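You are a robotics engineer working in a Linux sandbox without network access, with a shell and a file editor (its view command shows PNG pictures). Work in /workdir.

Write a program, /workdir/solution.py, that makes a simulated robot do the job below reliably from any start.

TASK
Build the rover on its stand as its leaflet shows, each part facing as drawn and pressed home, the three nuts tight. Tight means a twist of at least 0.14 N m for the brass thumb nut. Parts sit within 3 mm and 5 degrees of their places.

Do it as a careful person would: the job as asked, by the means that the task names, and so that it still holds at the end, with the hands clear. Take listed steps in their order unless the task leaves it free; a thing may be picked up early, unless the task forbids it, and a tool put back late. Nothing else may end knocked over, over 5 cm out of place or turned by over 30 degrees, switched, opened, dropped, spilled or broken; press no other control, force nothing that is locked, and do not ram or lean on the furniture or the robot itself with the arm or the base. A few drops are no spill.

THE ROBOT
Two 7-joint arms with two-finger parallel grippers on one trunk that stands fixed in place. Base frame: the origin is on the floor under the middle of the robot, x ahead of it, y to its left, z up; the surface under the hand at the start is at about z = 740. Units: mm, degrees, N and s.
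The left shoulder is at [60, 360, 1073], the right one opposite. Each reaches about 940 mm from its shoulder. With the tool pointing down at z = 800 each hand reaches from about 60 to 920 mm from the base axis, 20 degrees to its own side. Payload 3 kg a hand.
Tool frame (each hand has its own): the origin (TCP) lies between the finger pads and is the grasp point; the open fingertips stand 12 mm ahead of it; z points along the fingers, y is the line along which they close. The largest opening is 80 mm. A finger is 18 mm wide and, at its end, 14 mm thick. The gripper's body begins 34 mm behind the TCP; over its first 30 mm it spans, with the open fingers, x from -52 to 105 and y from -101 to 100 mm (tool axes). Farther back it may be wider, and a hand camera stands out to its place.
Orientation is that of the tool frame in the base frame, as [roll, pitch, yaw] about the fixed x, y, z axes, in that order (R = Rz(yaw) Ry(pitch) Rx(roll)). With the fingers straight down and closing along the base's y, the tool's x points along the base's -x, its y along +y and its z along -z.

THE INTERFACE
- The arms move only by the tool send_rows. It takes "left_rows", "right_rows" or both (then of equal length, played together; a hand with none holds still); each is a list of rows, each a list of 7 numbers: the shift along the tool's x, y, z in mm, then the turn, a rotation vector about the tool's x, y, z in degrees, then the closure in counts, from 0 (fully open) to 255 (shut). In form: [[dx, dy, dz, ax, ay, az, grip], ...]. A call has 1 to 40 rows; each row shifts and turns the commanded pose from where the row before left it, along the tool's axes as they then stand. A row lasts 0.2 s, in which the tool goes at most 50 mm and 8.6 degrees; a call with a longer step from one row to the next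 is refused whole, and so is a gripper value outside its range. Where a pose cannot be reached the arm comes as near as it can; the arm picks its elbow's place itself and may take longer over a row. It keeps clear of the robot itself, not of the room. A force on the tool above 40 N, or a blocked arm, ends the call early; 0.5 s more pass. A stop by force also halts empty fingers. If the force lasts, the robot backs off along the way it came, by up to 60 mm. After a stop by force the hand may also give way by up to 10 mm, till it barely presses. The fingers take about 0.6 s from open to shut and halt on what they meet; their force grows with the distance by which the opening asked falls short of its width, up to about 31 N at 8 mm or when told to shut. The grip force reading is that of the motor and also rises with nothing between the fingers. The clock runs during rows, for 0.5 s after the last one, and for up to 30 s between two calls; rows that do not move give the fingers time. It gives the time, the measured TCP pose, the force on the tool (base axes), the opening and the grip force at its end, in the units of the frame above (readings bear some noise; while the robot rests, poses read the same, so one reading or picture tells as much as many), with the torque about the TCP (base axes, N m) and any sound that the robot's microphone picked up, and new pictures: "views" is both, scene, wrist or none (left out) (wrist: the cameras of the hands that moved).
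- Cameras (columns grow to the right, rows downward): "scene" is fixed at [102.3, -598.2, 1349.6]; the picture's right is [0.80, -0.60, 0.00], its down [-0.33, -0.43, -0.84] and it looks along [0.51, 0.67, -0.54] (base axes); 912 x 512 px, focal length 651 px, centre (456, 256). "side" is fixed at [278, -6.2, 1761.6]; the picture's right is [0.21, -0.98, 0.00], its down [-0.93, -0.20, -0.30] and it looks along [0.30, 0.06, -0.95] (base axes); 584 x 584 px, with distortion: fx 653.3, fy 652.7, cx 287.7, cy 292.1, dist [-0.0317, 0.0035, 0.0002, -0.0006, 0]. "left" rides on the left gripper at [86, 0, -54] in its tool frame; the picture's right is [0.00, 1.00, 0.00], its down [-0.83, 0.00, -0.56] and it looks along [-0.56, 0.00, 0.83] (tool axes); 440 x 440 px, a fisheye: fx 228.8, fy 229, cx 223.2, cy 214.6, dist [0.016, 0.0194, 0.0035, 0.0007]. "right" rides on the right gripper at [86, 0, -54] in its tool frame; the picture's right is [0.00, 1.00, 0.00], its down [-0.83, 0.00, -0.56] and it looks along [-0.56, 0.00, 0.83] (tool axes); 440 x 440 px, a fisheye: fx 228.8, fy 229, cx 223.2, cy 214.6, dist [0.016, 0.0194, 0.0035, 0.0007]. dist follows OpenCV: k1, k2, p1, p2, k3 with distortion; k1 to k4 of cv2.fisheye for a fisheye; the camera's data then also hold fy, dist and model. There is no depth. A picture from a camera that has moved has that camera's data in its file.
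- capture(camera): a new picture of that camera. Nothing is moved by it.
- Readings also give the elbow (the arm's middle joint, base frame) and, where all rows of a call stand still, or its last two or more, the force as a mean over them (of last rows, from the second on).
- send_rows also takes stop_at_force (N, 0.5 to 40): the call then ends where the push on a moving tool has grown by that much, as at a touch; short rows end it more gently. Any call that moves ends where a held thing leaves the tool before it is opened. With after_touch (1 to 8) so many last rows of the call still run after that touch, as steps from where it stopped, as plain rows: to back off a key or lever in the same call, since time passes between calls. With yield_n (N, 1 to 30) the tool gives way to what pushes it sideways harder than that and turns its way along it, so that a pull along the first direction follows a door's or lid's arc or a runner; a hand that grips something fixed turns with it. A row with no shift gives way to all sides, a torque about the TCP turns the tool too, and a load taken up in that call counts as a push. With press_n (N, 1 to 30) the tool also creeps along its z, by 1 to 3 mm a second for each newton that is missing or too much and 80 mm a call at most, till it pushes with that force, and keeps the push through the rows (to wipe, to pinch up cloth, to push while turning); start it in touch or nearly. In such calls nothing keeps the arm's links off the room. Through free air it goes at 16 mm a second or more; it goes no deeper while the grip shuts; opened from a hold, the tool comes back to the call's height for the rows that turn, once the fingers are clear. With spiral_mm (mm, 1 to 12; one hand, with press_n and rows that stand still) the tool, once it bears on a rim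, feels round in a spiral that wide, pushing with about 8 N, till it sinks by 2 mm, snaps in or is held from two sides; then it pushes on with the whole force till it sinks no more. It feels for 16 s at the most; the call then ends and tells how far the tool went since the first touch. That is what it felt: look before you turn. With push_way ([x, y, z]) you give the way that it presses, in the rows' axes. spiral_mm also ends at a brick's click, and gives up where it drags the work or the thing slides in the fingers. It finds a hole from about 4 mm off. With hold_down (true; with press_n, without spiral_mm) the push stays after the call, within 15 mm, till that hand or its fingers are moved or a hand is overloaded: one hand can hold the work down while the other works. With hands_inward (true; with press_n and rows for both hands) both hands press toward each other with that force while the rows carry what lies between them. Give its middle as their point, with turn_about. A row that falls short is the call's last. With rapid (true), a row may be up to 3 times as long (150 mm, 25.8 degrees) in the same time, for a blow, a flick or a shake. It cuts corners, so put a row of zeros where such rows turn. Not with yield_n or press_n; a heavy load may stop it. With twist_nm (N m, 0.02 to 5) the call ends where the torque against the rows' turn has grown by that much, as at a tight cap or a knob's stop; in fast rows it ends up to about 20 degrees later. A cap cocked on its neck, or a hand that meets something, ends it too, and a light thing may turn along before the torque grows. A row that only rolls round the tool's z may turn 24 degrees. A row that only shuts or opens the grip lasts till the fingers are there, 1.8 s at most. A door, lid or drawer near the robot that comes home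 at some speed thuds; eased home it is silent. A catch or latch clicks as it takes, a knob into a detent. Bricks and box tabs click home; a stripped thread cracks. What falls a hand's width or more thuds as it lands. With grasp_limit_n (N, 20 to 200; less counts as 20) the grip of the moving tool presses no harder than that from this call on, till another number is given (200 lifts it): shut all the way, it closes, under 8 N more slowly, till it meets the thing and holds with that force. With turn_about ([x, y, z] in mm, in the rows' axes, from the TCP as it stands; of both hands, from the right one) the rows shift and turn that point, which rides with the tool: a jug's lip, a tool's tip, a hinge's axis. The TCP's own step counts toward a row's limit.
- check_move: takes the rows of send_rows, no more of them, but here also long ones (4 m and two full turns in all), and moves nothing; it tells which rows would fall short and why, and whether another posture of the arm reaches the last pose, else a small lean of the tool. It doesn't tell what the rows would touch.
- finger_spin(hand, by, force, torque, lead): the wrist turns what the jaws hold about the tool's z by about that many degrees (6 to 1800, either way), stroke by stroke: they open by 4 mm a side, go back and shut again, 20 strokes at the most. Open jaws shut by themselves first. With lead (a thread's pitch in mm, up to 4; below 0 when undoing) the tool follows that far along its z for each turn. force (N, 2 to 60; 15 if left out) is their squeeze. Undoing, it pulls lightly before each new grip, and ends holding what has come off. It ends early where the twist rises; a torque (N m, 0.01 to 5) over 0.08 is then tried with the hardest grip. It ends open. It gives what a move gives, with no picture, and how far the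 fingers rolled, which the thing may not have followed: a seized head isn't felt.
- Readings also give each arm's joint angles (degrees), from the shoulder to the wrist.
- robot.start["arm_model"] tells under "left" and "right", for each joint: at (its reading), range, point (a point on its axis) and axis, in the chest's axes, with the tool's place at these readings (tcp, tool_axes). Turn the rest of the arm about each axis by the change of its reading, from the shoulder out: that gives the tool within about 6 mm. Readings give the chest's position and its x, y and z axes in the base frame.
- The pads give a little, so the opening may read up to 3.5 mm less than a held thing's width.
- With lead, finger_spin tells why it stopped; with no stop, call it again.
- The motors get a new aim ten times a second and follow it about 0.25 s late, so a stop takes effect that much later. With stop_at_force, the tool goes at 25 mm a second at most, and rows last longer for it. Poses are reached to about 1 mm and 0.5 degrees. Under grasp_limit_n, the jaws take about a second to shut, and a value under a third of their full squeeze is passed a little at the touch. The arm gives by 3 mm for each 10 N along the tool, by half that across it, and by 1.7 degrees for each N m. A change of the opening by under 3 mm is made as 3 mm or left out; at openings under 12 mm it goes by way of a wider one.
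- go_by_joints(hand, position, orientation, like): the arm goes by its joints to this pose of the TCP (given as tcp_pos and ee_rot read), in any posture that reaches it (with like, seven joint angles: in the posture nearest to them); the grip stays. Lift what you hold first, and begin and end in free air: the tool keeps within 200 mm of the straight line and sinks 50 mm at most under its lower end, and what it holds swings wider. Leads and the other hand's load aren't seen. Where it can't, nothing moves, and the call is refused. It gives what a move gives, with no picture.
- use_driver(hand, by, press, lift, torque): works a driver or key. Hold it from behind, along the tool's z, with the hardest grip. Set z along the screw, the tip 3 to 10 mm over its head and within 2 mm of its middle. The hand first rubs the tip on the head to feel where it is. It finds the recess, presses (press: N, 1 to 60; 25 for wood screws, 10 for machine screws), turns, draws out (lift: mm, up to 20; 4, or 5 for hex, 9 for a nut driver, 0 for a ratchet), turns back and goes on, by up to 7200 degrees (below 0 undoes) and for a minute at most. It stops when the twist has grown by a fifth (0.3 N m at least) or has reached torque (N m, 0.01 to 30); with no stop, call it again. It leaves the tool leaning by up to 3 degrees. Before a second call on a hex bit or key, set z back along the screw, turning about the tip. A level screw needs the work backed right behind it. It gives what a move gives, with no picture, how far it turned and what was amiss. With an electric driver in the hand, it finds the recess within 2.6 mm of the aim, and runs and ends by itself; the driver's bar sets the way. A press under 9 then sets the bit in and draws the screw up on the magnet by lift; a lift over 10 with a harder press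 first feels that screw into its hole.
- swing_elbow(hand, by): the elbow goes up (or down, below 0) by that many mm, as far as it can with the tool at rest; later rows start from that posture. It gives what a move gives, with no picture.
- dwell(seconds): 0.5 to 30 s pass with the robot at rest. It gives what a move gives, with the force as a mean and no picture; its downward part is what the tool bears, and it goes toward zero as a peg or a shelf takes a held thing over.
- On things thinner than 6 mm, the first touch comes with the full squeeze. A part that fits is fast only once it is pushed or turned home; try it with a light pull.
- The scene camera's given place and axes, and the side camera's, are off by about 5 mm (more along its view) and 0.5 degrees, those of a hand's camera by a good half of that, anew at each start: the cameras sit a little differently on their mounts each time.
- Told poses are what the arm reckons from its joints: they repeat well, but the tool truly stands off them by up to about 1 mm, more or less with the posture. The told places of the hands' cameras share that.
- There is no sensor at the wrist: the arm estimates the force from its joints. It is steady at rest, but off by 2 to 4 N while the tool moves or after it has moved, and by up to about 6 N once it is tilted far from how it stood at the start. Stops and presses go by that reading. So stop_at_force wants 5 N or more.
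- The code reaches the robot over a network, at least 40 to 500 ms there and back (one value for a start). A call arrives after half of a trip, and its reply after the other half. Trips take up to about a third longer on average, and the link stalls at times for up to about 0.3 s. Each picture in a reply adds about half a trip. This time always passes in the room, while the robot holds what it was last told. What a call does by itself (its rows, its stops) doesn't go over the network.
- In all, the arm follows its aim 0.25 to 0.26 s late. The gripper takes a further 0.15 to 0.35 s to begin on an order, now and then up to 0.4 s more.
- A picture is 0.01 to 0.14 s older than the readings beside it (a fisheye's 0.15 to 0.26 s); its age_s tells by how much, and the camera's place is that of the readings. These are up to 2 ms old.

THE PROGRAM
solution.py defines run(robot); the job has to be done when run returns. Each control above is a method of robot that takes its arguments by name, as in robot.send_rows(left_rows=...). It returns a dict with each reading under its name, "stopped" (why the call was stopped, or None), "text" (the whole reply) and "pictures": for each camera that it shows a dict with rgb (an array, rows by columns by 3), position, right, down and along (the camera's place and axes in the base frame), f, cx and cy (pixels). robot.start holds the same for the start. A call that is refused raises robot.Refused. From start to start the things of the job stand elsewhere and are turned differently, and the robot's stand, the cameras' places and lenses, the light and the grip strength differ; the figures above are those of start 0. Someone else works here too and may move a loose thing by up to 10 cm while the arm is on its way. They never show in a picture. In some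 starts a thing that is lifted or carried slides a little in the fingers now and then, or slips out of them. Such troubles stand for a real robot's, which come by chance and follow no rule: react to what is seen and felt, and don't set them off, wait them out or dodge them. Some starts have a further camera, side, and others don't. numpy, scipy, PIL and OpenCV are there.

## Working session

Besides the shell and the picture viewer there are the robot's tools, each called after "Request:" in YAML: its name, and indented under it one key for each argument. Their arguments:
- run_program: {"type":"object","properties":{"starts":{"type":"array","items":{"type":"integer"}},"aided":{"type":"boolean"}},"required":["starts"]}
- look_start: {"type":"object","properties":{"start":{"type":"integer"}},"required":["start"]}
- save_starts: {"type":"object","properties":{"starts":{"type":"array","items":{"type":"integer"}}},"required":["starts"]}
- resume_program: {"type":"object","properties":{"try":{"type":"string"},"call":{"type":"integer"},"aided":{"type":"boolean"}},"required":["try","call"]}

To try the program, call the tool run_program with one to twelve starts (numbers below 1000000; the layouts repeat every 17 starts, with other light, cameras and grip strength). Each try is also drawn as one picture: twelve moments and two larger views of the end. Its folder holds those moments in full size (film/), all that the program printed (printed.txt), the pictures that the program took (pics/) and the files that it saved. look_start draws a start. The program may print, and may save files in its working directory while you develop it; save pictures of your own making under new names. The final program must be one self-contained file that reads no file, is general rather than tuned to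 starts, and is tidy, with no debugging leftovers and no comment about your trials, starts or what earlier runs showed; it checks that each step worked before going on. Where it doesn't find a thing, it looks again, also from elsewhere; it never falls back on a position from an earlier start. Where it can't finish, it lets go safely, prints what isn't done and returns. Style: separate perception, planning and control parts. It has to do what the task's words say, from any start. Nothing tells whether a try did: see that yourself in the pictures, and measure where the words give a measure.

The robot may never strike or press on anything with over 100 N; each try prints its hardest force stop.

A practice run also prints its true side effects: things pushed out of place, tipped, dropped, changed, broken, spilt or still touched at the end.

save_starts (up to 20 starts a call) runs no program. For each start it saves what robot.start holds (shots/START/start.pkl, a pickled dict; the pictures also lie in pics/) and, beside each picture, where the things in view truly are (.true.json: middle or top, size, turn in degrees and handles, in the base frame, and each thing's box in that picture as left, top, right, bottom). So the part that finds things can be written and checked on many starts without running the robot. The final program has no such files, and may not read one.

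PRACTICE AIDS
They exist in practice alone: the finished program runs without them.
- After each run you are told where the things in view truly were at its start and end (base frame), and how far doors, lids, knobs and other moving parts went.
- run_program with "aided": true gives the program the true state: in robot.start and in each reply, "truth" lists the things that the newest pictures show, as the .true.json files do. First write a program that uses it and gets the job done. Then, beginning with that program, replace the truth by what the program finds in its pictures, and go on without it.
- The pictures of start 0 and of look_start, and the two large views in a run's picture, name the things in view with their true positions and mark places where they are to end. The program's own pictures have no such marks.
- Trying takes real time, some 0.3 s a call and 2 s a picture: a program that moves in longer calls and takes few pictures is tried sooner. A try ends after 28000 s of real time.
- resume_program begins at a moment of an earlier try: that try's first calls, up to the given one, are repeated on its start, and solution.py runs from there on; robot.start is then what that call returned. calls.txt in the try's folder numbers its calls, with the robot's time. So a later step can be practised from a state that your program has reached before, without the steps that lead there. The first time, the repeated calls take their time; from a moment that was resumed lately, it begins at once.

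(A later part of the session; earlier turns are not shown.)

```bash
cd /workdir && cat src/f_plan.py src/g_arm.py
```

```text
# ----------------------------------------------------------------------------
# Planning: what an arm can reach, where there is room, how to hold a part
# ----------------------------------------------------------------------------


def tool_pose(position, yaw, tilt=0.0):
    """Fingers down, the camera on the side that yaw names; a tilt above 0 points the fingers toward that side."""
    return shift(*position) @ turn(z=yaw) @ turn(x=180) @ turn(y=tilt)


def yaw_and_lean(pose):
    """A tool's orientation as a yaw with the fingers down, followed by a lean about a level axis."""
    lean = unit(np.cross(-UP, pose[:3, 2])) * angle_between(-UP, pose[:3, 2])
    return heading((turn(*-lean) @ pose)[:3, 0]), lean


class Linkage:
    """The posture of an arm with its elbow up."""

    UPPER, FORE, CRANK, WRIST, FLANGE = 326.6, 392.8, 12.1, 88.0, 207.0

    def __init__(self, start, side):
        chest = np.array(start["chest axes"]).T
        self.sense = 1 if side == "right" else -1
        self.shoulder = np.array(start["chest position"]) + chest @ start["arm_model"][side]["point"][0]

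    def posture(self, poses):
        """The wrist's distance from the shoulder, its bend, its twist about the forearm, and the last joint's angle."""
        axis = poses[..., :3, 2]
        flange = poses[..., :3, 3] - self.FLANGE * axis - self.shoulder
        forearm = unit(across(flange, UP)) - 0.3 * UP
        for _ in range(3):
            outward = unit(across(forearm, axis))
            span = flange - self.WRIST * outward
            stretch, along = np.sqrt(dot(span, span)), unit(span)
            cosine = (self.FORE ** 2 + stretch ** 2 - self.UPPER ** 2) / (2 * self.FORE * stretch)
            dip, below = np.arccos(np.minimum(cosine, 1)) + math.radians(self.CRANK), unit(across(-UP, along))
            forearm = along * np.cos(dip) + below * np.sin(dip)
        twist = angle_between(across(axis, forearm), below * np.cos(dip) - along * np.sin(dip))
        roll = self.sense * np.degrees(np.arctan2(dot(poses[..., :3, 1], outward), -dot(poses[..., :3, 0], outward)))
        return stretch[..., 0], angle_between(forearm, axis), twist, wrap(roll[..., 0] + 50) - 50

    def strain(self, poses):
        """Near 0 for an easy pose, more toward the limits, infinite beyond them."""
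        stretch, bend, twist, roll = self.posture(poses)
        within = (330 < stretch) & (stretch < 708) & (bend > 12) & (twist < 70) & (-198 < roll) & (roll < 95)
        over = (stretch - 686) / 14, (28 - bend) / 12, (twist - 40) / 25, (abs(roll + 50) - 120) / 25
        return np.where(within, sum(np.maximum(value, 0) ** 2 for value in over) + abs(roll + 20) / 600, math.inf)

    def sweep(self, start, goal, roll):
        """Poses from start to goal that turn the wrist, which stands at roll, the way round that it can go."""
        (yaw, lean), (goal_yaw, goal_lean) = yaw_and_lean(start), yaw_and_lean(goal)
        swing = wrap(heading(goal[:3, 3] - self.shoulder) - heading(start[:3, 3] - self.shoulder))
        expected = swing - self.sense * (self.posture(goal)[3] - roll)
        change = expected + wrap(goal_yaw - yaw - expected)
        count = math.ceil(max(apart(start, goal)[0] / 44, math.hypot(change, length(goal_lean - lean)) / 8.0, 1))
        poses = []
        for share in np.linspace(0, 1, count + 1)[1:]:
            pose = turn(*(lean + share * (goal_lean - lean))) @ tool_pose((0, 0, 0), yaw + share * change)
            poses.append(placed(pose, start[:3, 3] + share * (goal[:3, 3] - start[:3, 3])))
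        return poses

    def vantages(self, point, yaw, tilt, ahead):
        """Poses that have a point some way ahead of the fingers, leaning no more than the reach asks, the best first."""
        outward = unit(across(point - self.shoulder, UP))
        upright = tool_pose((0, 0, 0), heading(outward) + yaw, tilt) @ shift(-20, 0, -ahead)
        leans = np.arange(-12, 43, 6)
        poses = np.array([shift(*point) @ turn(*np.cross(outward, UP) * lean) @ upright for lean in leans])
        costs = self.strain(poses) + abs(leans) / 20
        return [poses[n] for n in np.argsort(costs) if costs[n] < math.inf]


HAND_POINTS = np.vstack([surface(HAND[:-1], 7), surface(HAND[-1:], 18)])


def finger_points(width):
    return surface(finger_shape(width), 3)


class Relief:
    """The height of everything on the bench, as it is and widened by some margins."""

    MARGINS = 0, 1.5, 4, 10

    def __init__(self, bench, scene):
        self.bench, self.size = bench, len(bench.leaflets) * bench.STEP
        heights = BENCH_TOP + cv2.resize(bench.leaflets, (self.size, self.size), interpolation=cv2.INTER_NEAREST)
        for kind, pose in scene:
            points = carry(pose, cloud(kind, 0.7))
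            np.maximum.at(heights, self.cells(points), points[:, 2].astype(np.float32))
        discs = [cv2.getStructuringElement(cv2.MORPH_ELLIPSE, (2 * int(margin) + 1,) * 2) for margin in self.MARGINS]
        self.layers = [cv2.dilate(heights, disc) for disc in discs]
        self.clutter = BENCH_TOP + cv2.resize(bench.clutter, (self.size, self.size), interpolation=cv2.INTER_NEAREST)

    def cells(self, points):
        return tuple(np.clip(points[:, :2] - self.bench.middle + self.bench.REACH + 0.5, 0, self.size - 1).astype(int).T)

    def room(self, points, above):
        """The widest margin that some points keep, beside things and up to above over them; -1 where they touch."""
        cells = self.cells(points)
        for margin, layer in zip(self.MARGINS[::-1], self.layers[::-1]):
            if (points[:, 2] - layer[cells]).min() > min(margin + 0.3, above):
                return margin
        return -1

    def in_clutter(self, points):
        return bool((points[:, 2] < self.clutter[self.cells(points)]).any())

    def hand_cost(self, tool):
        points = carry(tool, HAND_POINTS)
        return {10: 0, 4: 1.0, 1.5: 4.0}.get(self.room(points, 10), math.inf) + self.in_clutter(points)

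    def finger_cost(self, tool, width):
        points = carry(tool, finger_points(round(2 * width) / 2))
        cost = {10: 0, 4: 0.1, 1.5: 0.8, 0: 0.8}.get(self.room(points, 1.2), math.inf) + self.in_clutter(points)
        return cost + 1.2 * np.clip(3.2 - (points[:, 2] - self.layers[1][self.cells(points)]).min(), 0, 2)

    def has_room_for(self, kind, pose):
        points = carry(pose, cloud(kind, 4))
        return self.room(points + 11 * UP, 10) == 10 and not self.in_clutter(points + UP)

    def free_spots(self):
        """Bare places in front of the stand, the roomiest first."""
        taken = np.maximum(self.layers[0], self.clutter) > BENCH_TOP + 0.5
        space = cv2.distanceTransform((~taken).astype(np.uint8), cv2.DIST_L2, 3)
        spots = grid(self.bench.middle, 240, BENCH_TOP, 10).reshape(-1, 3)
        handy = np.r_[self.bench.middle - (170, 0), BENCH_TOP]
        merit = np.minimum(space[self.cells(spots)], 70) - 0.06 * np.linalg.norm(spots - handy, axis=1)
        chosen = []
        for spot in spots[np.argsort(-merit)][:500]:
            if all(length(spot - other) > 55 for other in chosen):
                chosen.append(spot)
        return chosen[:8]


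class Grasp:
    """A pose of the tool in a part's frame.  A skew one meets the part aslant: it is good for carrying only."""

    def __init__(self, pose, width, cost, tilt, skew):
        self.pose, self.width, self.cost, self.tilt, self.skew = pose, width, cost, tilt, skew


@functools.lru_cache(maxsize=None)
def grasps(kind, skews=(0,)):
    """The ways to hold a part without touching it elsewhere, the plainest first."""
    found = []
    flips, skews = ((0,), (0,)) if ROUND.get(kind) == 2 else ((0, 180), skews)
    tilts = 0, 6, -6, 12, -12, 18, -18, 24, -24, 30, 38, 46
    for rank, (middle, yaw, width, bites) in enumerate(PINCHES[kind]):
        for flip, skew, tilt, (depth, bite) in itertools.product(flips, skews, tilts, enumerate(bites)):
            pose = tool_pose(middle, yaw + flip + skew, tilt) @ shift(z=bite - 12)
            x, y, z = carry(inverse(pose), cloud(kind, 1.5)).T
            met = y[(abs(x) < 10) & (abs(y) < width / 2 + 22) & (z < 12.8)]
            fits = np.ptp(met) < width + 14 if skew else abs(met).max() < width / 2 + 0.8
            if fits and not ((abs(x) < 30) & (z < -31)).any():
                cost = 0.8 * rank + 0.5 * depth + 0.6 * (tilt / 20) ** 2 + abs(tilt) / 100 + bool(skew) + abs(skew) / 15
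                pose, span = (pose @ shift(y=(met.min() + met.max()) / 2), np.ptp(met)) if skew else (pose, width)
                found.append(Grasp(pose, span, cost, tilt, skew))
    return sorted(found, key=price)


def lookalikes(kind, pose):
    """The poses in which a part looks the same."""
    if kind not in ROUND:
        return pose[None]
    step = 15 if abs(pose[2, ROUND[kind]]) > 0.7 else 6
    return np.array([pose @ turn(*np.eye(3)[ROUND[kind]] * angle) for angle in range(0, 360, step)])


class Hold:
    """One end of a transfer: the part's pose, the tool's pose and how far the fingers open there."""

    def __init__(self, cost, part=None, tool=None, opening=None):
        self.cost, self.part, self.tool, self.opening = cost, part, tool, opening


class Transfer:
    def __init__(self, cost, side=None, grasp=None, pick=None, place=None):
        self.cost, self.side, self.grasp, self.pick, self.place = cost, side, grasp, pick, place


class Stroke:
    """A way to turn a nut: the tool's pose about the nut's axis goes clockwise from the angle start by arc."""

    def __init__(self, cost, side=None, grasp=None, start=None, arc=None):
        self.cost, self.side, self.grasp, self.start, self.arc = cost, side, grasp, start, arc


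def price(option):
    return option.cost


class Planner:
    """Plans among the things of a relief.  Gaps and offsets come with what speaks against them."""

    LOOK_HEIGHT = 60
    PICK_GAPS = (16, 0), (10, 0.4), (6, 1.2)
    RELEASE_GAPS = (4.5, 0), (2.5, 0.3)
    OFFSETS = (0, 0), (9, 1.5), (-9, 1.5), (17, 2.2), (-17, 2.2), (24, 3), (-24, 3)
    SKEWS = 0, 15, -15, 30, -30, 45, -45

    def __init__(self, linkages, relief, shunned=()):
        self.linkages, self.relief, self.shunned = linkages, relief, shunned

    def hold(self, side, grasp, parts, gaps, ways=(), offsets=OFFSETS[:1], limit=math.inf):
        """The best of some poses of a part for a grasp.  ways gives the further poses that the tool has to take.

        With an offset the hand stands to one side, and the closing fingers draw the part to their middle."""
        options = []
        for offset, dislike in offsets:
            tools = np.array([way @ parts @ grasp.pose @ shift(y=offset) for way in (np.eye(4), *ways)])
            slant, down = abs(tools[0, :, 2, 1]), -tools[0, :, 2, 2]
            strain = self.linkages[side].strain(np.concatenate([tools, shift(z=self.LOOK_HEIGHT) @ tools[-1:]])).max(0)
            costs = np.where((down > 0.55) & (slant < (0.1 if offset else 0.6)), dislike + strain + 4 * slant ** 2, math.inf)
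            options += [(costs[n], parts[n], tools[:, n], grasp.width + 2 * abs(offset)) for n in np.flatnonzero(costs < limit)]
        best = Hold(math.inf)
        for cost, part, tools, span in sorted(options, key=first):
            if cost >= limit:
                break
            cost += max(self.relief.hand_cost(tool) for tool in tools)
            cost += sum(3 for pose in self.shunned if max(apart(pose, tools[0])) < 14)
            for gap, dislike in gaps:
                if cost + dislike < limit and span + gap < 80:
                    total = cost + dislike + max(self.relief.finger_cost(tool, span + gap) for tool in tools)
                    if total < limit:
                        best, limit = Hold(total, part, tools[0], span + gap), total
        return best

    def pick(self, side, kind, grasp, starts, limit):
        offsets = self.OFFSETS[:1 if kind == "wheel" else None]
        return self.hold(side, grasp, starts, self.PICK_GAPS, (), offsets, limit)

    def transfer(self, kind, start, goal, ways=(), limit=math.inf):
        """The best way to take a part straight from its start to its goal."""
        best = Transfer(math.inf)
        starts, goals = lookalikes(kind, start), lookalikes(kind, goal)
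        for grasp, side in itertools.product(grasps(kind), self.linkages):
            if grasp.cost < limit:
                place = self.hold(side, grasp, goals, self.RELEASE_GAPS, ways, limit=limit - grasp.cost)
                if place.cost < math.inf:
                    pick = self.pick(side, kind, grasp, starts, limit - grasp.cost - place.cost)
                    if pick.cost < math.inf:
                        best = Transfer(grasp.cost + place.cost + pick.cost, side, grasp, pick, place)
                        limit = best.cost - 0.2
        return best

    def stops(self, kind):
        """Poses in which a part can be set down on the bench, spot by spot."""
        yaws = (0,) if ROUND.get(kind) == 2 else range(0, 360, 45)
        for spot in self.relief.free_spots():
            poses = [shift(*spot) @ turn(z=yaw) for yaw in yaws]
            yield [pose for pose in poses if self.relief.has_room_for(kind, pose)]

    def picks(self, kind, start, limit=math.inf):
        """The best ways just to lift a part, as transfers without a place."""
        picks, starts = [], lookalikes(kind, start)
        for grasp, side in itertools.product(grasps(kind, self.SKEWS), self.linkages):
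            if grasp.cost < limit:
                pick = self.pick(side, kind, grasp, starts, limit - grasp.cost)
                if pick.cost < math.inf:
                    picks.append(Transfer(grasp.cost + pick.cost, side, grasp, pick))
                    limit = min(limit, picks[-1].cost + 2.5)
        return sorted(picks, key=price)[:12]

    def relay(self, kind, start, goal, ways, limit=math.inf):
        """The first of two transfers that take a part to its goal by way of a free spot.  Its cost is that of both."""
        best, picks = Transfer(math.inf), self.picks(kind, start, limit)
        for count, stops in enumerate(self.stops(kind) if picks else ()):
            for stop in stops:
                second = self.transfer(kind, stop, goal, ways, limit - picks[0].cost).cost
                for leg in picks:
                    cost = leg.cost + second
                    if cost < limit:
                        place = self.hold(leg.side, leg.grasp, lookalikes(kind, stop), self.PICK_GAPS, limit=limit - cost)
                        if place.cost < math.inf:
                            best = Transfer(cost + place.cost, leg.side, leg.grasp, leg.pick, place)
                            limit = best.cost - 0.2
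            if best.cost < picks[0].cost + 2 + 1.5 * count:
                break
        return best

    def stroke(self, centre):
        """The best way to turn the nut that sits at a centre."""
        best, angles = Stroke(math.inf), np.arange(0, 360, 10)
        spins = np.array([shift(*centre) @ turn(z=angle) for angle in angles])
        for grasp, (side, linkage) in itertools.product(grasps("nut"), self.linkages.items()):
            tools = spins @ grasp.pose
            strains = linkage.strain(tools)
            if grasp.cost + 300 / min(270, 10 * (strains < 3).sum() + 1) < best.cost:
                costs = [strain + self.relief.hand_cost(tool) + self.relief.finger_cost(tool, grasp.width + 6)
                         if strain < 3 else math.inf for strain, tool in zip(strains, tools)]
                for start in range(len(angles)):
                    worst = np.maximum.accumulate(np.take(costs, start - np.arange(28), mode="wrap"))
                    totals = grasp.cost + worst[1:] + 300 / angles[1:28]
                    if totals.min() < best.cost:
                        best = Stroke(totals.min(), side, grasp, angles[start], angles[1 + totals.argmin()])
        return best

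    def route(self, side, start, goal, roll, points):
        """Legs, each a list of poses, that lead from start to goal and keep some points of the tool clear of everything."""
        best, linkage = (math.inf, None), self.linkages[side]
        level = max(start[2, 3], goal[2, 3])
        for back, rise in [(0, None)] + list(itertools.product((0, 80, 170), (0, 20, 45, 80, 130, 190))):
            corners = [start, goal]
            if rise is not None:
                corners = [raised(pose, level + rise - pose[2, 3]) for pose in corners]
                corners[1:1] = [moved(pose, (-back, 0, 0)) for pose in corners if back]
            legs, middle = [[pose] for pose in corners + [goal]], len(corners) // 2
            legs[middle] = linkage.sweep(corners[middle - 1], corners[middle], roll)
            poses = sum(legs[:-1], [])
            faults = (linkage.strain(np.array(poses[1:])) == math.inf).sum()
            fine = (a @ nudge(six(inverse(a) @ b) * share) for a, b in zip(poses, poses[1:])
                    for share in np.linspace(0, 1, 3 + int(apart(a, b)[0] / 12))[1:])
            for pose in itertools.chain(poses[:1], fine):
                if faults >= best[0]:
                    break
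                faults += 100 * (self.relief.room(carry(pose, points) - 4 * UP, 10) < 10)
            best = min(best, (faults, legs), key=first)
            if not faults:
                break
        log('route faults', best[0], 'back', back, 'rise', rise) if best[0] else 0  #dev
        return best[1]
# ----------------------------------------------------------------------------
# Control: one arm
# ----------------------------------------------------------------------------


class Arm:
    """One arm with its hand and camera.  aim is the pose that the rows sent so far add up to."""

    def __init__(self, robot, side):
        self.robot, self.side = robot, side
        self.linkage = Linkage(robot.start, side)
        self.camera = Camera(robot.start["pictures"][side])
        self.snapped, self.parked, self.load = False, False, None
        self._read(robot.start)
        self.aim, self.opening = self.pose.copy(), 80.0

    def _read(self, reply):
        self.reply = reply
        self.pose = shift(*reply[self.side + "_tcp_pos"])
        self.pose[:3, :3] = Rotation.from_euler("xyz", reply[self.side + "_ee_rot"], degrees=True).as_matrix()
        self.width = reply[self.side + "_gripper_width"]
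        self.force = np.array(reply[self.side + "_ft_force"], float)
        self.torque = np.array(reply[self.side + "_torque"], float)
        self.joints = reply[self.side + "_joint angles"]
        self.snapped |= "snap" in reply["text"].partition("heard")[2]
        return reply

    def call(self, control, **options):
        """One of the robot's own controls, after which the aim is where the tool stands."""
        reply = self._read(getattr(self.robot, control)(hand=self.side, **options))
        log_call(self, 0, {control: options}, 0, 0)  #dev
        self.aim = self.pose.copy()
        return reply

    def _rows(self, poses, step):
        """Rows of tenths of a mm or degree, each with the aim that it leads to."""
        rows, aim, last = [], self.aim, self.aim
        for pose in poses:
            way = six(inverse(last) @ pose)
            count = math.ceil(max(length(way[:3]) / step, length(way[3:]) / 8.3) - 0.004)
            for share in range(1, count + 1):
                row = np.round(six(inverse(aim) @ last @ nudge(way * share / count)), 1)
                aim = aim @ nudge(row)
                rows.append((row, aim))
            last = pose if count else last
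        return rows

    def _send(self, rows, rest, bearing=False, **options):
        rows = rows + [(np.zeros(6), rows[-1][1] if rows else self.aim)] * rest
        for start in range(0, len(rows), 40):
            batch = rows[start:start + 40]
            grip = int(np.clip(round(255 * (1 - self.opening / 80)), 0, 255))
            numbers = [[float(value) for value in row] + [grip] for row, _ in batch]
            reply = self._read(self.robot.send_rows(**{self.side + "_rows": numbers}, **options))
            distance, angle = apart(batch[-1][1], self.pose)
            short = bool(reply["stopped"]) or (not bearing and (distance > 6 or angle > 4))
            log_call(self, len(batch), options, distance, angle)  #dev
            self.aim = self.pose.copy() if short or "press_n" in options else batch[-1][1]
            if short:
                return False
        return True

    def move(self, *poses, step=45.0, rest=0, **options):
        """Go through the poses and stand still for some rows.  Tells whether the last pose was reached."""
        return self._send(self._rows(poses, step), rest, **options)

    def roll(self, angle, rest=0, **options):
        """Turn about the tool's own z, which may go faster than other turns."""
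        count = math.ceil(abs(angle) / 23.5)
        row = np.array([0, 0, 0, 0, 0, round(angle / count, 1)])
        return self._send([(row, self.aim @ nudge(row * (n + 1))) for n in range(count)], rest, **options)

    def settle(self, goal, within=0.35):
        """Go to a pose in free air, then take out what the joints' friction leaves."""
        reached = self.move(goal, step=12, rest=1)
        for _ in range(2):
            if reached and max(apart(self.pose, goal)) > within:
                self.aim = self.pose.copy()
                reached = self.move(goal, rest=1)
        return reached

    def feel(self, vector, force=7, step=3):
        """Shift slowly till something is touched.  Tells whether the way was free."""
        return self.move(moved(self.aim, vector), step=step, stop_at_force=force)

    def spiral(self, way, force, width):
        """Feel round for a hole, pushing along a way."""
        self.move(rest=3, press_n=force, spiral_mm=width, push_way=[float(value) for value in way @ self.pose[:3, :3]])

    def push(self, way, forces):
        """Bear straight along a way with one force after another till something snaps, then ease off."""
        idle, free = self.force, True
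        for force in forces:
            missing = force * way + self.force - idle
            free = self.move(moved(self.aim, 0.15 * missing + 0.22 * (missing @ way) * way), step=3, rest=1, bearing=True)
            if self.snapped or not free:
                break
        if free:
            self.move(placed(self.aim, self.pose[:3, 3]), step=5, rest=1)

    def jaws(self, opening, rest=1):
        self.opening = opening
        return self.move(rest=rest)

    def askew(self):
        """Whether the elbow or the wrist has wandered far from its plain posture."""
        return abs(self.joints[2]) > 45 or abs(self.joints[4]) > 115

    def straighten(self):
        if abs(self.joints[2]) > 25 or abs(self.joints[4]) > 60:
            place = [self.reply[self.side + name] for name in ("_tcp_pos", "_ee_rot")]
            try:
                self.call("go_by_joints", position=place[0], orientation=place[1], like=[0, -30, 0, 150, 0, 60, 0])
            except self.robot.Refused:
                pass

    def view(self):
        self.move(rest=1)
        reply = self.robot.capture(camera=self.side)
        count_picture()  #dev
        return View(self.camera, reply["pictures"][self.side], self.pose, self.width)
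```

```bash
cd /workdir && cat src/h_job.py src/z_dev.py dev/build.py dev/lg.sh dev/vw.py dev/lib.py
```

```text
# ----------------------------------------------------------------------------
# Control: the job
# ----------------------------------------------------------------------------


class Setback(Exception):
    """Something didn't go as planned; the step can be tried again."""


class Load:
    """A part in a hand: its pose in the tool's frame, and how it looked and measured when it was taken."""

    def __init__(self, kind, grasp, origin, pose, seen, score, width):
        self.kind, self.grasp, self.origin, self.pose = kind, grasp, origin, pose
        self.seen, self.score, self.width = seen, score, width


class Builder:
    ATTEMPTS = 9
    THREAD_PITCH = 1.25

    def __init__(self, robot):
        self.robot = robot
        self.arms = {side: Arm(robot, side) for side in ("left", "right")}
        _CAMS.update({side: arm.camera for side, arm in self.arms.items()})  #dev
        self.work, self.relief, self.shunned, self.last_seen = None, None, [], {}

    # Moving about

    def planner(self, without=None, fitted=None):
        relief = Relief(self.work.bench, self.work.scene(without, fitted))
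        return Planner({side: arm.linkage for side, arm in self.arms.items()}, relief, self.shunned)

    def use(self, side):
        """One arm, with the other out of its way."""
        for arm in self.arms.values():
            if not arm.parked and (arm.side != side or arm.askew()):
                self.park(arm)
        self.arms[side].parked = False
        return self.arms[side]

    def park(self, arm):
        sense = arm.linkage.sense
        home = tool_pose((370, -sense * 500, 1010), 180 - sense * 15)
        self.travel(arm, home)
        arm.straighten()
        arm.parked = True

    def travel(self, arm, goal):
        roll = arm.joints[6]
        if self.work is None:
            legs = [arm.linkage.sweep(arm.aim, goal, roll)]
        else:
            points = [HAND_POINTS, finger_points(round(max(arm.width, arm.opening)))]
            points += [carry(arm.load.pose, cloud(arm.load.kind, 4))] if arm.load else []
            legs = self.planner().route(arm.side, arm.aim, goal, roll, np.vstack(points))
        for leg in legs:
            reached = arm.move(*leg, step=45 if len(leg) > 1 else 30)
            self.check_load(arm)
            if not reached:
                raise Setback("the arm fell short")
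        if apart(arm.aim, arm.pose)[0] > 1.3:
            arm.settle(goal, 1.3)

    def look(self, side, point, yaw=180, tilt=15, ahead=190):
        """A view of a point, or None where the arm can't get one."""
        relief = self.work and self.planner().relief
        for pose in self.arms[side].linkage.vantages(np.asarray(point, float), yaw, tilt, ahead):
            if not relief or relief.room(carry(pose, HAND_POINTS) - 15 * UP, 10) == 10:
                arm = self.use(side)
                self.travel(arm, pose)
                return arm.view()
        return None

    def nearer_side(self, point):
        return min(self.arms, key=lambda side: length(point - self.arms[side].linkage.shoulder) + 40 * self.arms[side].parked)

    # Finding things

    def sweep_bench(self, side, middle):
        """Views of one arm's side of the bench."""
        sense = -self.arms[side].linkage.sense
        spots = (-30, 100, 290), (60, 190, 190), (-140, 170, 190)
        views = [self.look(side, (middle[0] + x, middle[1] + sense * y, BENCH_TOP), ahead=ahead) for x, y, ahead in spots]
        return [view for view in views if view]

    def survey(self):
        for side, (x, y) in itertools.product(self.arms, ((650, 100), (650, 0), (560, 260))):
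            spot = x, -self.arms[side].linkage.sense * y, BENCH_TOP
            guess = find_chassis(Sight(self.look(side, spot, ahead=290)), spot)
            if guess is not None:
                break
        else:
            raise Setback("the chassis isn't found")
        views, close = [], []
        for side in sorted(self.arms, key=lambda side: self.arms[side].parked):
            sense = self.arms[side].linkage.sense
            wide = self.sweep_bench(side, guess[:3, 3])
            around = [self.look(side, guess[:3, 3], yaw, tilt, 115) for yaw, tilt in ((180 + sense * 90, 0), (180, 0), (180 - sense * 90, 20))]
            close += wide[:1] + [view for view in around if view]
            views += wide + [view for view in around if view]
        sights = [Sight(view) for view in views]
        self.work = Workplace(sights, close, guess)
        log('chassis', six(self.work.chassis), 'stand', six(self.work.stand), [arm.camera.mount for arm in self.arms.values()])  #dev
        self.work.take_stock(sights, self.work.stand[:3, 3], 380)

    def look_for(self, kind):
        """Search where a part was last seen, then all over the bench."""
        work, spot = self.work, self.last_seen.pop(kind, None)
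        missing = work.missing(kind)
        if spot is not None:
            spot, side, sights = np.r_[spot[:2], BENCH_TOP], self.nearer_side(spot), []
            for yaw, ahead in (180, 190), (110, 150), (250, 150):
                view = self.look(side, spot, yaw, 10, ahead)
                sights += [Sight(view)] if view else []
                if len(sights) > 1:
                    work.take_stock(sights, spot, 190, 440, [kind])
                if work.missing(kind) < missing:
                    return
        middle, sights = work.stand[:3, 3], []
        for side in sorted(self.arms, key=lambda side: self.arms[side].parked):
            sense = -self.arms[side].linkage.sense
            views = self.sweep_bench(side, middle + np.r_[np.random.default_rng(len(work.impostors)).uniform(-30, 30, 2), 0])
            views += [self.look(side, (middle[0] + x, middle[1] + sense * y, BENCH_TOP), yaw, 10, 150)
                      for x, y, yaw in ((-140, 20, 180), (20, 100, 180 - sense * 70), (-30, 300, 180))]
            sights += [Sight(view) for view in views if view]
        work.take_stock(sights, middle, 450, 440)

    def lose(self, find, impostor=False):
        self.work.loose.remove(find)
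        self.last_seen[find.kind] = find.pose[:3, 3]
        if impostor:
            self.work.impostors.append((find.kind, find.pose))

    # Taking, carrying and setting down

    def ways(self, step):
        """The further poses that the tool takes at a seat, as changes in the base frame."""
        if step.kind == "nut":
            return [spun(np.eye(4), self.work.seat(step)[:3, 3], angle) for angle in (-30, -60)]
        return [shift(*-self.work.chassis[:3, :3] @ step.way * (step.entry + 8))] if step.kind == "wheel" else []

    def choose(self, step):
        """A loose part for a step, its transfer, and whether that leads straight to the seat."""
        options, seat, ways = [], self.work.seat(step), self.ways(step)
        finds = [find for find in self.work.loose if find.kind == step.kind]
        for find in sorted(finds, key=lambda find: -find.score):
            doubt, planner = 10 * max(0.0, 0.78 - find.score), self.planner(find)
            limit = min([cost for cost, *_ in options], default=math.inf) - doubt
            transfer = planner.transfer(step.kind, find.pose, seat, ways, limit)
            options.append((transfer.cost + doubt, find, transfer, True, planner))
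        cost, find, transfer, direct, planner = min(options, key=first)
        if transfer.cost > 3 and step.kind != "wheel" and not find.relayed:
            relay = planner.relay(step.kind, find.pose, seat, ways, transfer.cost - 2)
            transfer, direct = (relay, False) if relay.cost < math.inf else (transfer, True)
        if transfer.cost == math.inf:
            self.lose(find, find.score < 0.75)
            raise Setback("no way to take the part")
        return find, transfer, direct

    def take(self, find, transfer):
        """Look at a loose part, close the fingers on it, and check the hold."""
        arm, grasp, pick = self.use(transfer.side), transfer.grasp, transfer.pick
        log('take', find.kind, find.pose[:3, 3], transfer.side, f'cost {transfer.cost:.1f} tilt {grasp.tilt} skew {grasp.skew} width {grasp.width:.1f} pick {pick.cost:.1f} open {pick.opening:.0f} place {transfer.place.cost:.1f}', np.round(arm.linkage.posture(pick.tool)), np.round(arm.linkage.posture(transfer.place.tool)))  #dev
        planned = find.pose
        arm.opening = pick.opening
        self.travel(arm, raised(pick.tool, Planner.LOOK_HEIGHT))
        if not self.work.confirm(find, arm.view()):
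            self.lose(find, find.score < 0.75)
            raise Setback("the part isn't where it was")
        change = find.pose @ inverse(planned)
        tool, (distance, angle) = change @ pick.tool, apart(planned, find.pose)
        if distance > 5 or angle > 6:
            raise Setback("the part has moved")
        arm.move(raised(tool, 45), tool, step=5, stop_at_force=7)
        if apart(arm.pose, tool)[0] > 3.5:
            self.shunned.append(tool)
            self.rise(arm)
            self.check_neighbours(arm, find)
            raise Setback("something is in the way of the hand")
        before = find.pose
        if not self.work.confirm(find, arm.view(), 2) or apart(before, find.pose)[0] > 5:
            self.rise(arm)
            raise Setback("the part isn't between the fingers")
        part = find.pose @ inverse(planned) @ pick.part
        arm.jaws(0, 2)
        if arm.width < 3 or not (grasp.skew or -2.8 < arm.width - grasp.width < 1.2):
            empty = arm.width < 3
            self.shunned.append(tool)
            arm.jaws(pick.opening)
            self.rise(arm)
            self.lose(find, empty)
            raise Setback("the fingers didn't close on the part")
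        x, _, z = (inverse(arm.pose) @ part @ grasp.pose)[:3, 3]
        pose = shift(x, 0, z) @ inverse(grasp.pose)
        self.work.loose.remove(find)
        seen, score = (pose, 0) if grasp.skew else self.work.in_hand(arm.view(), find.kind, pose, 1.5)
        arm.load = Load(find.kind, grasp, find.pose, pose, seen, score, arm.width)
        self.rise(arm, 35)

    def rise(self, arm, height=Planner.LOOK_HEIGHT):
        arm.move(raised(arm.aim, 12), raised(arm.aim, height), step=12)
        self.check_load(arm)

    def check_neighbours(self, arm, find):
        view = arm.view()
        for other in self.work.loose[:]:
            near = other is not find and length(other.pose[:3, 3] - find.pose[:3, 3]) < 200
            if near and Sight(view).worth(SHAPES[other.kind], other.pose) > 0 and not self.work.confirm(other, view):
                self.lose(other)
                self.look_for(other.kind)

    def check_load(self, arm):
        if arm.load and arm.width < 2.5:
            self.last_seen[arm.load.kind], arm.load = arm.pose[:3, 3], None
            raise Setback("the part slipped out of the fingers")

    def recheck_load(self, arm):
        """See whether the part has slid in the fingers, and by how much."""
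        load = arm.load
        seen, score = self.work.in_hand(arm.view(), load.kind, load.seen, 2.5)
        slide = seen @ inverse(load.seen)
        log('  slide', six(slide), 'score', score, load.score, 'width', arm.width, load.width)  #dev
        if score < load.score - 0.3 or abs(arm.width - load.width) > 2.5:
            raise Setback("the part sits badly in the fingers")
        distance, angle = apart(load.seen, seen)
        if distance > 2.6 or angle > 7:
            load.pose, load.seen = slide @ load.pose, seen

    def set_down(self, arm, hold):
        """Lower the load till it rests, let go, and see where it is."""
        load = arm.load
        self.travel(arm, raised(hold.tool, 30))
        arm.feel(-33 * UP, step=4)
        self.check_load(arm)
        find = Find(load.kind, hold.part if load.kind in ROUND else placed(hold.part, hold.part[:3, 3]), 0.9)
        find.relayed = True
        arm.load = None
        arm.jaws(max(hold.opening, arm.width + 6))
        self.rise(arm)
        view = arm.view()
        self.work.loose.append(find)
        if not self.work.confirm(find, view):
            self.lose(find)
            self.work.take_stock([Sight(view)], find.pose[:3, 3], 60, 440, [find.kind])

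    def put_aside(self, arm):
        """Set the load down where there is room, however it sits in the fingers."""
        load, planner = arm.load, self.planner()
        grasp = Grasp(inverse(load.pose), load.width + 1, 0, 0, 0)
        stops = [load.origin] if load.kind == "wheel" else [load.origin] + sum(planner.stops(load.kind), [])
        holds = [planner.hold(arm.side, grasp, lookalikes(load.kind, stop), planner.PICK_GAPS) for stop in stops]
        hold = min(holds, key=price)
        if hold.cost == math.inf:
            hold = Hold(0, load.origin, load.origin @ load.grasp.pose, load.width + 10)
        self.set_down(arm, hold)

    def clear_the_way(self):
        """Move those parts now that the growing rover would hem in."""
        for index, step in enumerate(STEPS):
            last = all(later.kind != step.kind for later in STEPS[index + 1:])
            for find in [find for find in self.work.loose if find.kind == step.kind != "wheel" and last and index > 4]:
                if length(find.pose[:2, 3] - self.work.stand[:2, 3]) < 200 and find.score > 0.7:
                    later = self.planner(find, STEPS[:index]).picks(find.kind, find.pose, 7)
                    if not later:
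                        self.attempt(self.move_away, find, step)

    def move_away(self, find, step):
        relay = self.planner(find).relay(find.kind, find.pose, self.work.seat(step), ())
        log('early relay', find.kind, relay.cost)  #dev
        if relay.cost < math.inf:
            self.take(find, relay)
            self.set_down(self.arms[relay.side], relay.place)

    # Fitting parts

    def depth(self, arm, step):
        """How far the load still is from its seat, along the way that it goes in."""
        gap = self.work.seat(step)[:3, 3] - (arm.pose @ arm.load.pose)[:3, 3]
        return gap @ self.work.chassis[:3, :3] @ step.way

    def offer(self, arm, step, place):
        """Bring the load before its seat and aim it there by a picture."""
        way, seat = self.work.chassis[:3, :3] @ step.way, inverse(self.work.chassis) @ place.part
        hover = step.entry + 8 if step.kind == "wheel" else step.entry + 14
        goal = self.work.chassis @ seat @ inverse(arm.load.pose)
        if apart(arm.aim, goal)[0] > hover + 6:
            self.travel(arm, moved(goal, -way * hover))
        else:
            arm.move(moved(arm.aim, way * (self.depth(arm, step) - hover)), step=4, stop_at_force=9)
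        self.recheck_load(arm)
        goal = self.work.chassis @ seat @ inverse(arm.load.pose)
        if max(apart(goal, place.tool)) > 3:
            grasp, planner = Grasp(inverse(arm.load.pose), arm.load.grasp.width, 0, 0, 0), self.planner()
            hold = planner.hold(arm.side, grasp, lookalikes(step.kind, self.work.seat(step)), planner.RELEASE_GAPS, self.ways(step))
< truncated lines 296-322 >
...step.entry - 3:
                return inside
        return False

    def insert(self, arm, step, place):
        arm.snapped = False
        for _ in range(3):
            place = self.offer(arm, step, place)
            if self.enter(arm, step):
                break
        else:
            arm.move(moved(arm.aim, -self.work.chassis[:3, :3] @ step.way * (step.entry + 8)), step=4)
            raise Setback("the part doesn't go in")
        if step.kind == "nut":
            self.start_nut(arm, step)
        self.check_load(arm)
        arm.load = None
        arm.jaws(place.opening, 2)
        self.rise(arm)
        return arm.snapped

    def start_nut(self, arm, step):
        """The first turn of a nut that rests on its stud, with a light push."""
        centre = (arm.pose @ arm.load.pose)[:3, 3]
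        start = raised(arm.aim, -1.5)
        arm.move(start, *(spun(start, centre, -angle) for angle in np.arange(7.5, 61, 7.5)))

    def turn_nut(self, step, stroke, height, angle):
        """Turn a nut that stands some height over its seat, stroke by stroke.  Tells the twist at each stroke's end."""
        arm, grasp, twists = self.use(stroke.side), stroke.grasp, []
        centre, fall = self.work.seat(step)[:3, 3], self.THREAD_PITCH * stroke.arc / 360

        def pose(turned, level):
            return shift(*centre + level * UP) @ turn(z=stroke.start - turned) @ grasp.pose

        arm.opening = grasp.width + 6
        self.travel(arm, pose(0, height + 25))
        if not arm.move(pose(0, height), step=4, stop_at_force=8):
            self.rise(arm)
            raise Setback("something is in the way of the hand")
        for count in range(math.ceil(angle / stroke.arc)):
            if count and grasp.tilt:
                arm.move(*(pose(turned, height) for turned in np.linspace(stroke.arc, 0, stroke.arc // 8 + 2)[1:]))
            elif count:
                arm.roll(-stroke.arc)
            arm.settle(pose(0, height), 0.6)
            arm.jaws(0)
            if abs(arm.width - grasp.width + 1) > 2:
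                arm.jaws(grasp.width + 6)
                self.rise(arm)
                raise Setback("the fingers didn't close on the nut")
            lower = max(height - fall, 0)
            if count in (0, math.ceil(angle / stroke.arc) - 1):  #dev
                free = arm.move(*(pose(turned, height - 0.3) for turned in np.arange(4, 41, 4)), twist_nm=0.15)  #dev
                log('  twist test', count, free, arm.reply['text'][:260].replace('\n', ' | '))  #dev
            if grasp.tilt:
                shares = np.linspace(0, 1, stroke.arc // 8 + 2)[1:]
                shares = shares[shares * stroke.arc > 40] if count in (0, math.ceil(angle / stroke.arc) - 1) else shares  #dev
                arm.move(*(pose(stroke.arc * share, height + (lower - height) * share - 0.3) for share in shares))
            else:
                arm.move(raised(arm.aim, (lower - height) / 2 - 0.3))
                arm.roll(stroke.arc - (wrap(heading(pose(0, 0)[:3, 0]) - heading(arm.aim[:3, 0]))))
            held = arm.torque[2]
            arm.jaws(grasp.width + 6)
            twists.append(held - arm.torque[2])
            height = lower
        log('  twists', np.round(twists, 2).tolist())  #dev
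        self.rise(arm)
        return arm, twists

    def tighten(self, step, arm):
        """Run a nut down till it is seen on the deck, and on till the fingers slip round it."""
        stroke, height = self.planner().stroke(self.work.seat(step)[:3, 3]), step.entry - 1
        log('stroke', stroke.cost, stroke.side, stroke.grasp.tilt, stroke.start, stroke.arc)  #dev
        self.work.off_seat([arm.view()], step)
        for _ in range(3):
            arm, twists = self.turn_nut(step, stroke, height, (height + 1.5) * 360 / self.THREAD_PITCH)
            error, score = self.work.off_seat([arm.view()], step)
            height = float(np.clip(error[2], 0, step.entry))
            if height < 1:
                return True
        return False

    def fit(self, step):
        """One try at a step.  Tells whether the part is in its place."""
        if not any(find.kind == step.kind for find in self.work.loose):
            self.look_for(step.kind)
        if not any(find.kind == step.kind for find in self.work.loose):
            raise Setback("the part isn't found")
        find, transfer, direct = self.choose(step)
        self.take(find, transfer)
        arm = self.arms[transfer.side]
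        if not direct:
            self.set_down(arm, transfer.place)
            return False
        snapped = self.insert(arm, step, transfer.place)
        if step.kind == "nut":
            done = self.tighten(step, arm)
        else:
            error, score = self.work.off_seat([arm.view()], step)
            done = True
        self.work.fitted.append(step)
        log('DONE', step.name, done, snapped)  #dev
        return True

    def attempt(self, action, *arguments):
        try:
            return action(*arguments)
        except Setback as setback:
            log('SETBACK', setback); print(f'setback [{_LOG[1]}]', getattr(arguments[-1], 'name', ''), setback)  #dev
            self.trouble = str(setback)
            for arm in self.arms.values():
                if arm.load:
                    self.attempt(self.put_aside, arm)
            return False

    def build(self):
        self.survey()
        self.clear_the_way()
        for step in STEPS:
            log('=====', step.name)  #dev
            if not any(self.attempt(self.fit, step) for _ in range(self.ATTEMPTS)):
                print("Not done:", step.name)
                break
        for arm in self.arms.values():
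            if not arm.parked:
                self.park(arm)


def run(robot):
    Builder(robot).build()
import os, pickle, re, time
np.set_printoptions(suppress=True, linewidth=220, precision=1)
START = int((re.findall(r'start(\d+)', os.getcwd()) or [0])[-1])
_LOG = [None, 0, 0.0]
def log(*a):
    if _LOG[0] is None: _LOG[0] = open('log.txt', 'a')
    print(f'[{_LOG[1]} t={_LOG[2]:.0f}]', *[f'{x:.2f}' if isinstance(x, float) else x for x in a], file=_LOG[0], flush=True)
def log_call(arm, n, options, distance, angle):
    _LOG[1] += 1; _LOG[2] = arm.reply['t']
    heard = re.findall('heard.*', arm.reply['text'])
    opts = {k: v for k, v in options.items() if k != 'push_way'}
    log('   .', arm.side[0], f'n={n}', opts or '', arm.pose[:3, 3], f'yaw={yaw_and_lean(arm.pose)[0]:.0f} err={distance:.1f}/{angle:.1f} w={arm.width}', 'F', arm.force,
        'T', arm.torque.round(2).tolist(), 'q', np.round(arm.joints).astype(int), (arm.reply['stopped'] or '')[:130], *heard)
_PIC = [0]
def count_picture():
    _PIC[0] += 1; _LOG[1] += 1
def keep(label, view, scene):
    side = 'left' if view.camera is _CAMS.get('left') else 'right'
    rec = dict(label=label, pic=_PIC[0], call=_LOG[1], side=side, tool=view.tool, width=view.width, mount=view.camera.mount, bench=view.camera.bench,
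               scene=[([(s.material, s.pose, s.half, s.round) for s in shape], pose) for shape, pose in scene])
    pickle.dump(rec, open('views.pkl', 'ab')); log('    pic', _PIC[0], label)
_CAMS = {}
"""python3 dev/build.py final | dev [extra.py]"""
import sys,glob,re
mode=sys.argv[1]
parts=[open(f).read().strip('\n') for f in sorted(glob.glob('/workdir/src/[a-i]_*.py'))]
text='\n\n\n'.join(parts)+'\n'
if mode=='final':
    text=''.join(l for l in text.splitlines(True) if not l.rstrip().endswith('#dev'))
else:
    text+='\n\n'+open('/workdir/src/z_dev.py').read()
    for f in sys.argv[2:]: text+='\n\n'+open(f).read()
open('/workdir/solution.py','w').write(text)
compile(text,'solution.py','exec'); print(len(text.splitlines()),'lines')
#!/bin/bash
# RUN from to [.]  (with "." the calls too)
f=/workdir/runs/$1/log.txt
if [ "$4" = "." ]; then awk -F'[[ ]' -v a=$2 -v b=$3 '$2>=a && $2<=b' $f | grep -v '   pic ' | sed -e 's/ T \[[^]]*\]//' -e 's/stopped in row/STOP/' -e 's/ (\(left\|right\) hand)//' -e "s/'stop_at_force'/sf/" -e 's/  */ /g' -e 's/the force on the tool changed by as much as was asked.*/touch/' | cut -c1-${5:-190}
else awk -F'[[ ]' -v a=$2 -v b=$3 '$2>=a && $2<=b' $f | grep -v '   pic \|\]    \. ' | sed 's/  */ /g' | cut -c1-170; fi
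"""python3 dev/vw.py RUN call[,call..] [full]: seen | drawn for kept views"""
import sys
sys.path.insert(0,'/workdir/dev')
from lib import *
def records(run):
    f=open(f'/workdir/runs/{run}/views.pkl','rb'); out=[]
    while True:
        try: out.append(pickle.load(f))
        except EOFError: return out
_cams={}
def view_of(run,r):
    fs=sorted((f for f in glob.glob(f'/workdir/runs/{run}/pics/*.png') if '/000_' not in f),key=lambda f:int(f.split('/')[-1].split('_')[0]))
    d=readpic(fs[r['pic']-1])
    cam=_cams.setdefault((run,r['side']),None) or Camera(d); _cams[(run,r['side'])]=cam
    cam.mount=r['mount']; cam.bench=r['bench']
    v=View(cam,d,r['tool'],r['width'])
    scene=[([Solid(MATERIALS[m],p,h,ro) for m,p,h,ro in shape],pose) for shape,pose in r['scene']]
    return v,scene
if __name__=='__main__':
    tiles=[]
    args=sys.argv[1:]; margin=25
    if args[-1].startswith('m'): margin=int(args.pop()[1:])
    for run,calls in zip(args[::2],args[1::2]):
        R=records(run)
        for c in map(int,calls.split(',')):
            r=[r for r in R if r['call']==c][0]
            v,scene=view_of(run,r)
            sc=v.in_camera(list(scene)+[v.fingers]); win=window_around(v.lens,sc[:1],margin)
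            cp=Comparison(v,Drawing(v.lens,sc,win,2),0); k=390/max(cp.seen.shape[:2])
            for im in (cp.seen,cp.drawn*(.4+.6*cp.weight[...,None])):
                t=np.zeros((390,390,3),np.uint8); im=cv2.resize((im*140/v.bench[1]).clip(0,255).astype(np.uint8),None,fx=k,fy=k,interpolation=cv2.INTER_CUBIC)[:390,:390]
                t[:im.shape[0],:im.shape[1]]=im; cv2.putText(t,f"{run[4:]} {c} {r['label']}",(4,14),0,.45,(255,255,0),1); tiles.append(t)
    while len(tiles)%4: tiles.append(np.zeros((390,390,3),np.uint8))
    cv2.imwrite('/workdir/pics/m.png',np.vstack([np.hstack(tiles[i:i+4]) for i in range(0,len(tiles),4)])[...,::-1])
import sys,glob,pickle,time,re,json,copy
sys.path.insert(0,'/workdir/dev')
for f in sorted(glob.glob('/workdir/src/[a-h]_*.py')): exec(compile(open(f).read(),f,'exec'))
from mont import mont
np.set_printoptions(suppress=True,linewidth=200,precision=2)
def load7(run):
    L=pickle.load(open(f'/workdir/runs/{run}/log.pkl','rb')); cams={}
    V={}
    for e in L:
        if e['side'] not in cams: cams[e['side']]=Camera(e['pic'])
        v=View(cams[e['side']],e['pic'],e['pose'],e['width']); v.side=e['side']; V[e['label']]=v
    return V,cams
def pair(v,scene,focus=None,size=390):
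    sc=v.in_camera(list(scene)+[v.fingers]); win=window_around(v.lens,v.in_camera(focus) if focus else sc[:1],12)
    cp=Comparison(v,Drawing(v.lens,sc,win,2),0); k=size/max(cp.seen.shape[:2])
    return [cv2.resize((im*140/v.bench[1]).clip(0,255).astype(np.uint8),None,fx=k,fy=k,interpolation=cv2.INTER_CUBIC) for im in (cp.seen,cp.drawn*(.4+.6*cp.weight[...,None]))]
LAY=pickle.load(open('/workdir/dev/layouts.pkl','rb'))
KIND={'controller deck':'deck','spacer sleeve':'sleeve','yellow gear motor':'yellow motor','blue gear motor':'blue motor','rover wheel':'wheel','battery':'battery','brass thumb nut':'nut','driver module':'driver','radio module':'radio','range sensor':'sensor'}
R8=[2,4,7,8,9,12,13,14,22]
def truth(start):
    L=LAY[start%17]; w=[t['centre'] for t in L if t['name']=='rover wheel']; C=shift(w[0][0]+75,np.mean([a[1] for a in w]),770); out=[]
    for t in L:
        k=KIND.get(t['name'])
        if k: out.append((k,shift(*t['centre'][:2],771 if k=='wheel' else 740)@turn(z=t['yaw']+(180 if k=='wheel' else 90))))
    return C,out
def readpic(f):
    d=json.load(open(f[:-4]+'.json')); d['rgb']=cv2.imread(f)[...,::-1].copy(); return d
def load8(start):
    run=f'/workdir/runs/008_start{start}'; L=pickle.load(open(run+'/log.pkl','rb'))
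    fs=[f for f in sorted(glob.glob(run+'/pics/*.png')) if '000_' not in f]; cams={}; V=[]
    for e,f in zip(L,fs):
        d=readpic(f)
        if e['side'] not in cams: cams[e['side']]=Camera(d)
        v=View(cams[e['side']],d,e['pose'],e['width']); v.side=e['side']; v.label=e['label']; V.append(v)
    return V,cams
def cal8(st):
    V,cams=load8(st); C,S,m=pickle.load(open('/workdir/dev/cal8.pkl','rb'))[st]
    for s in cams: cams[s].mount=m[s]
    return V,C,S
```

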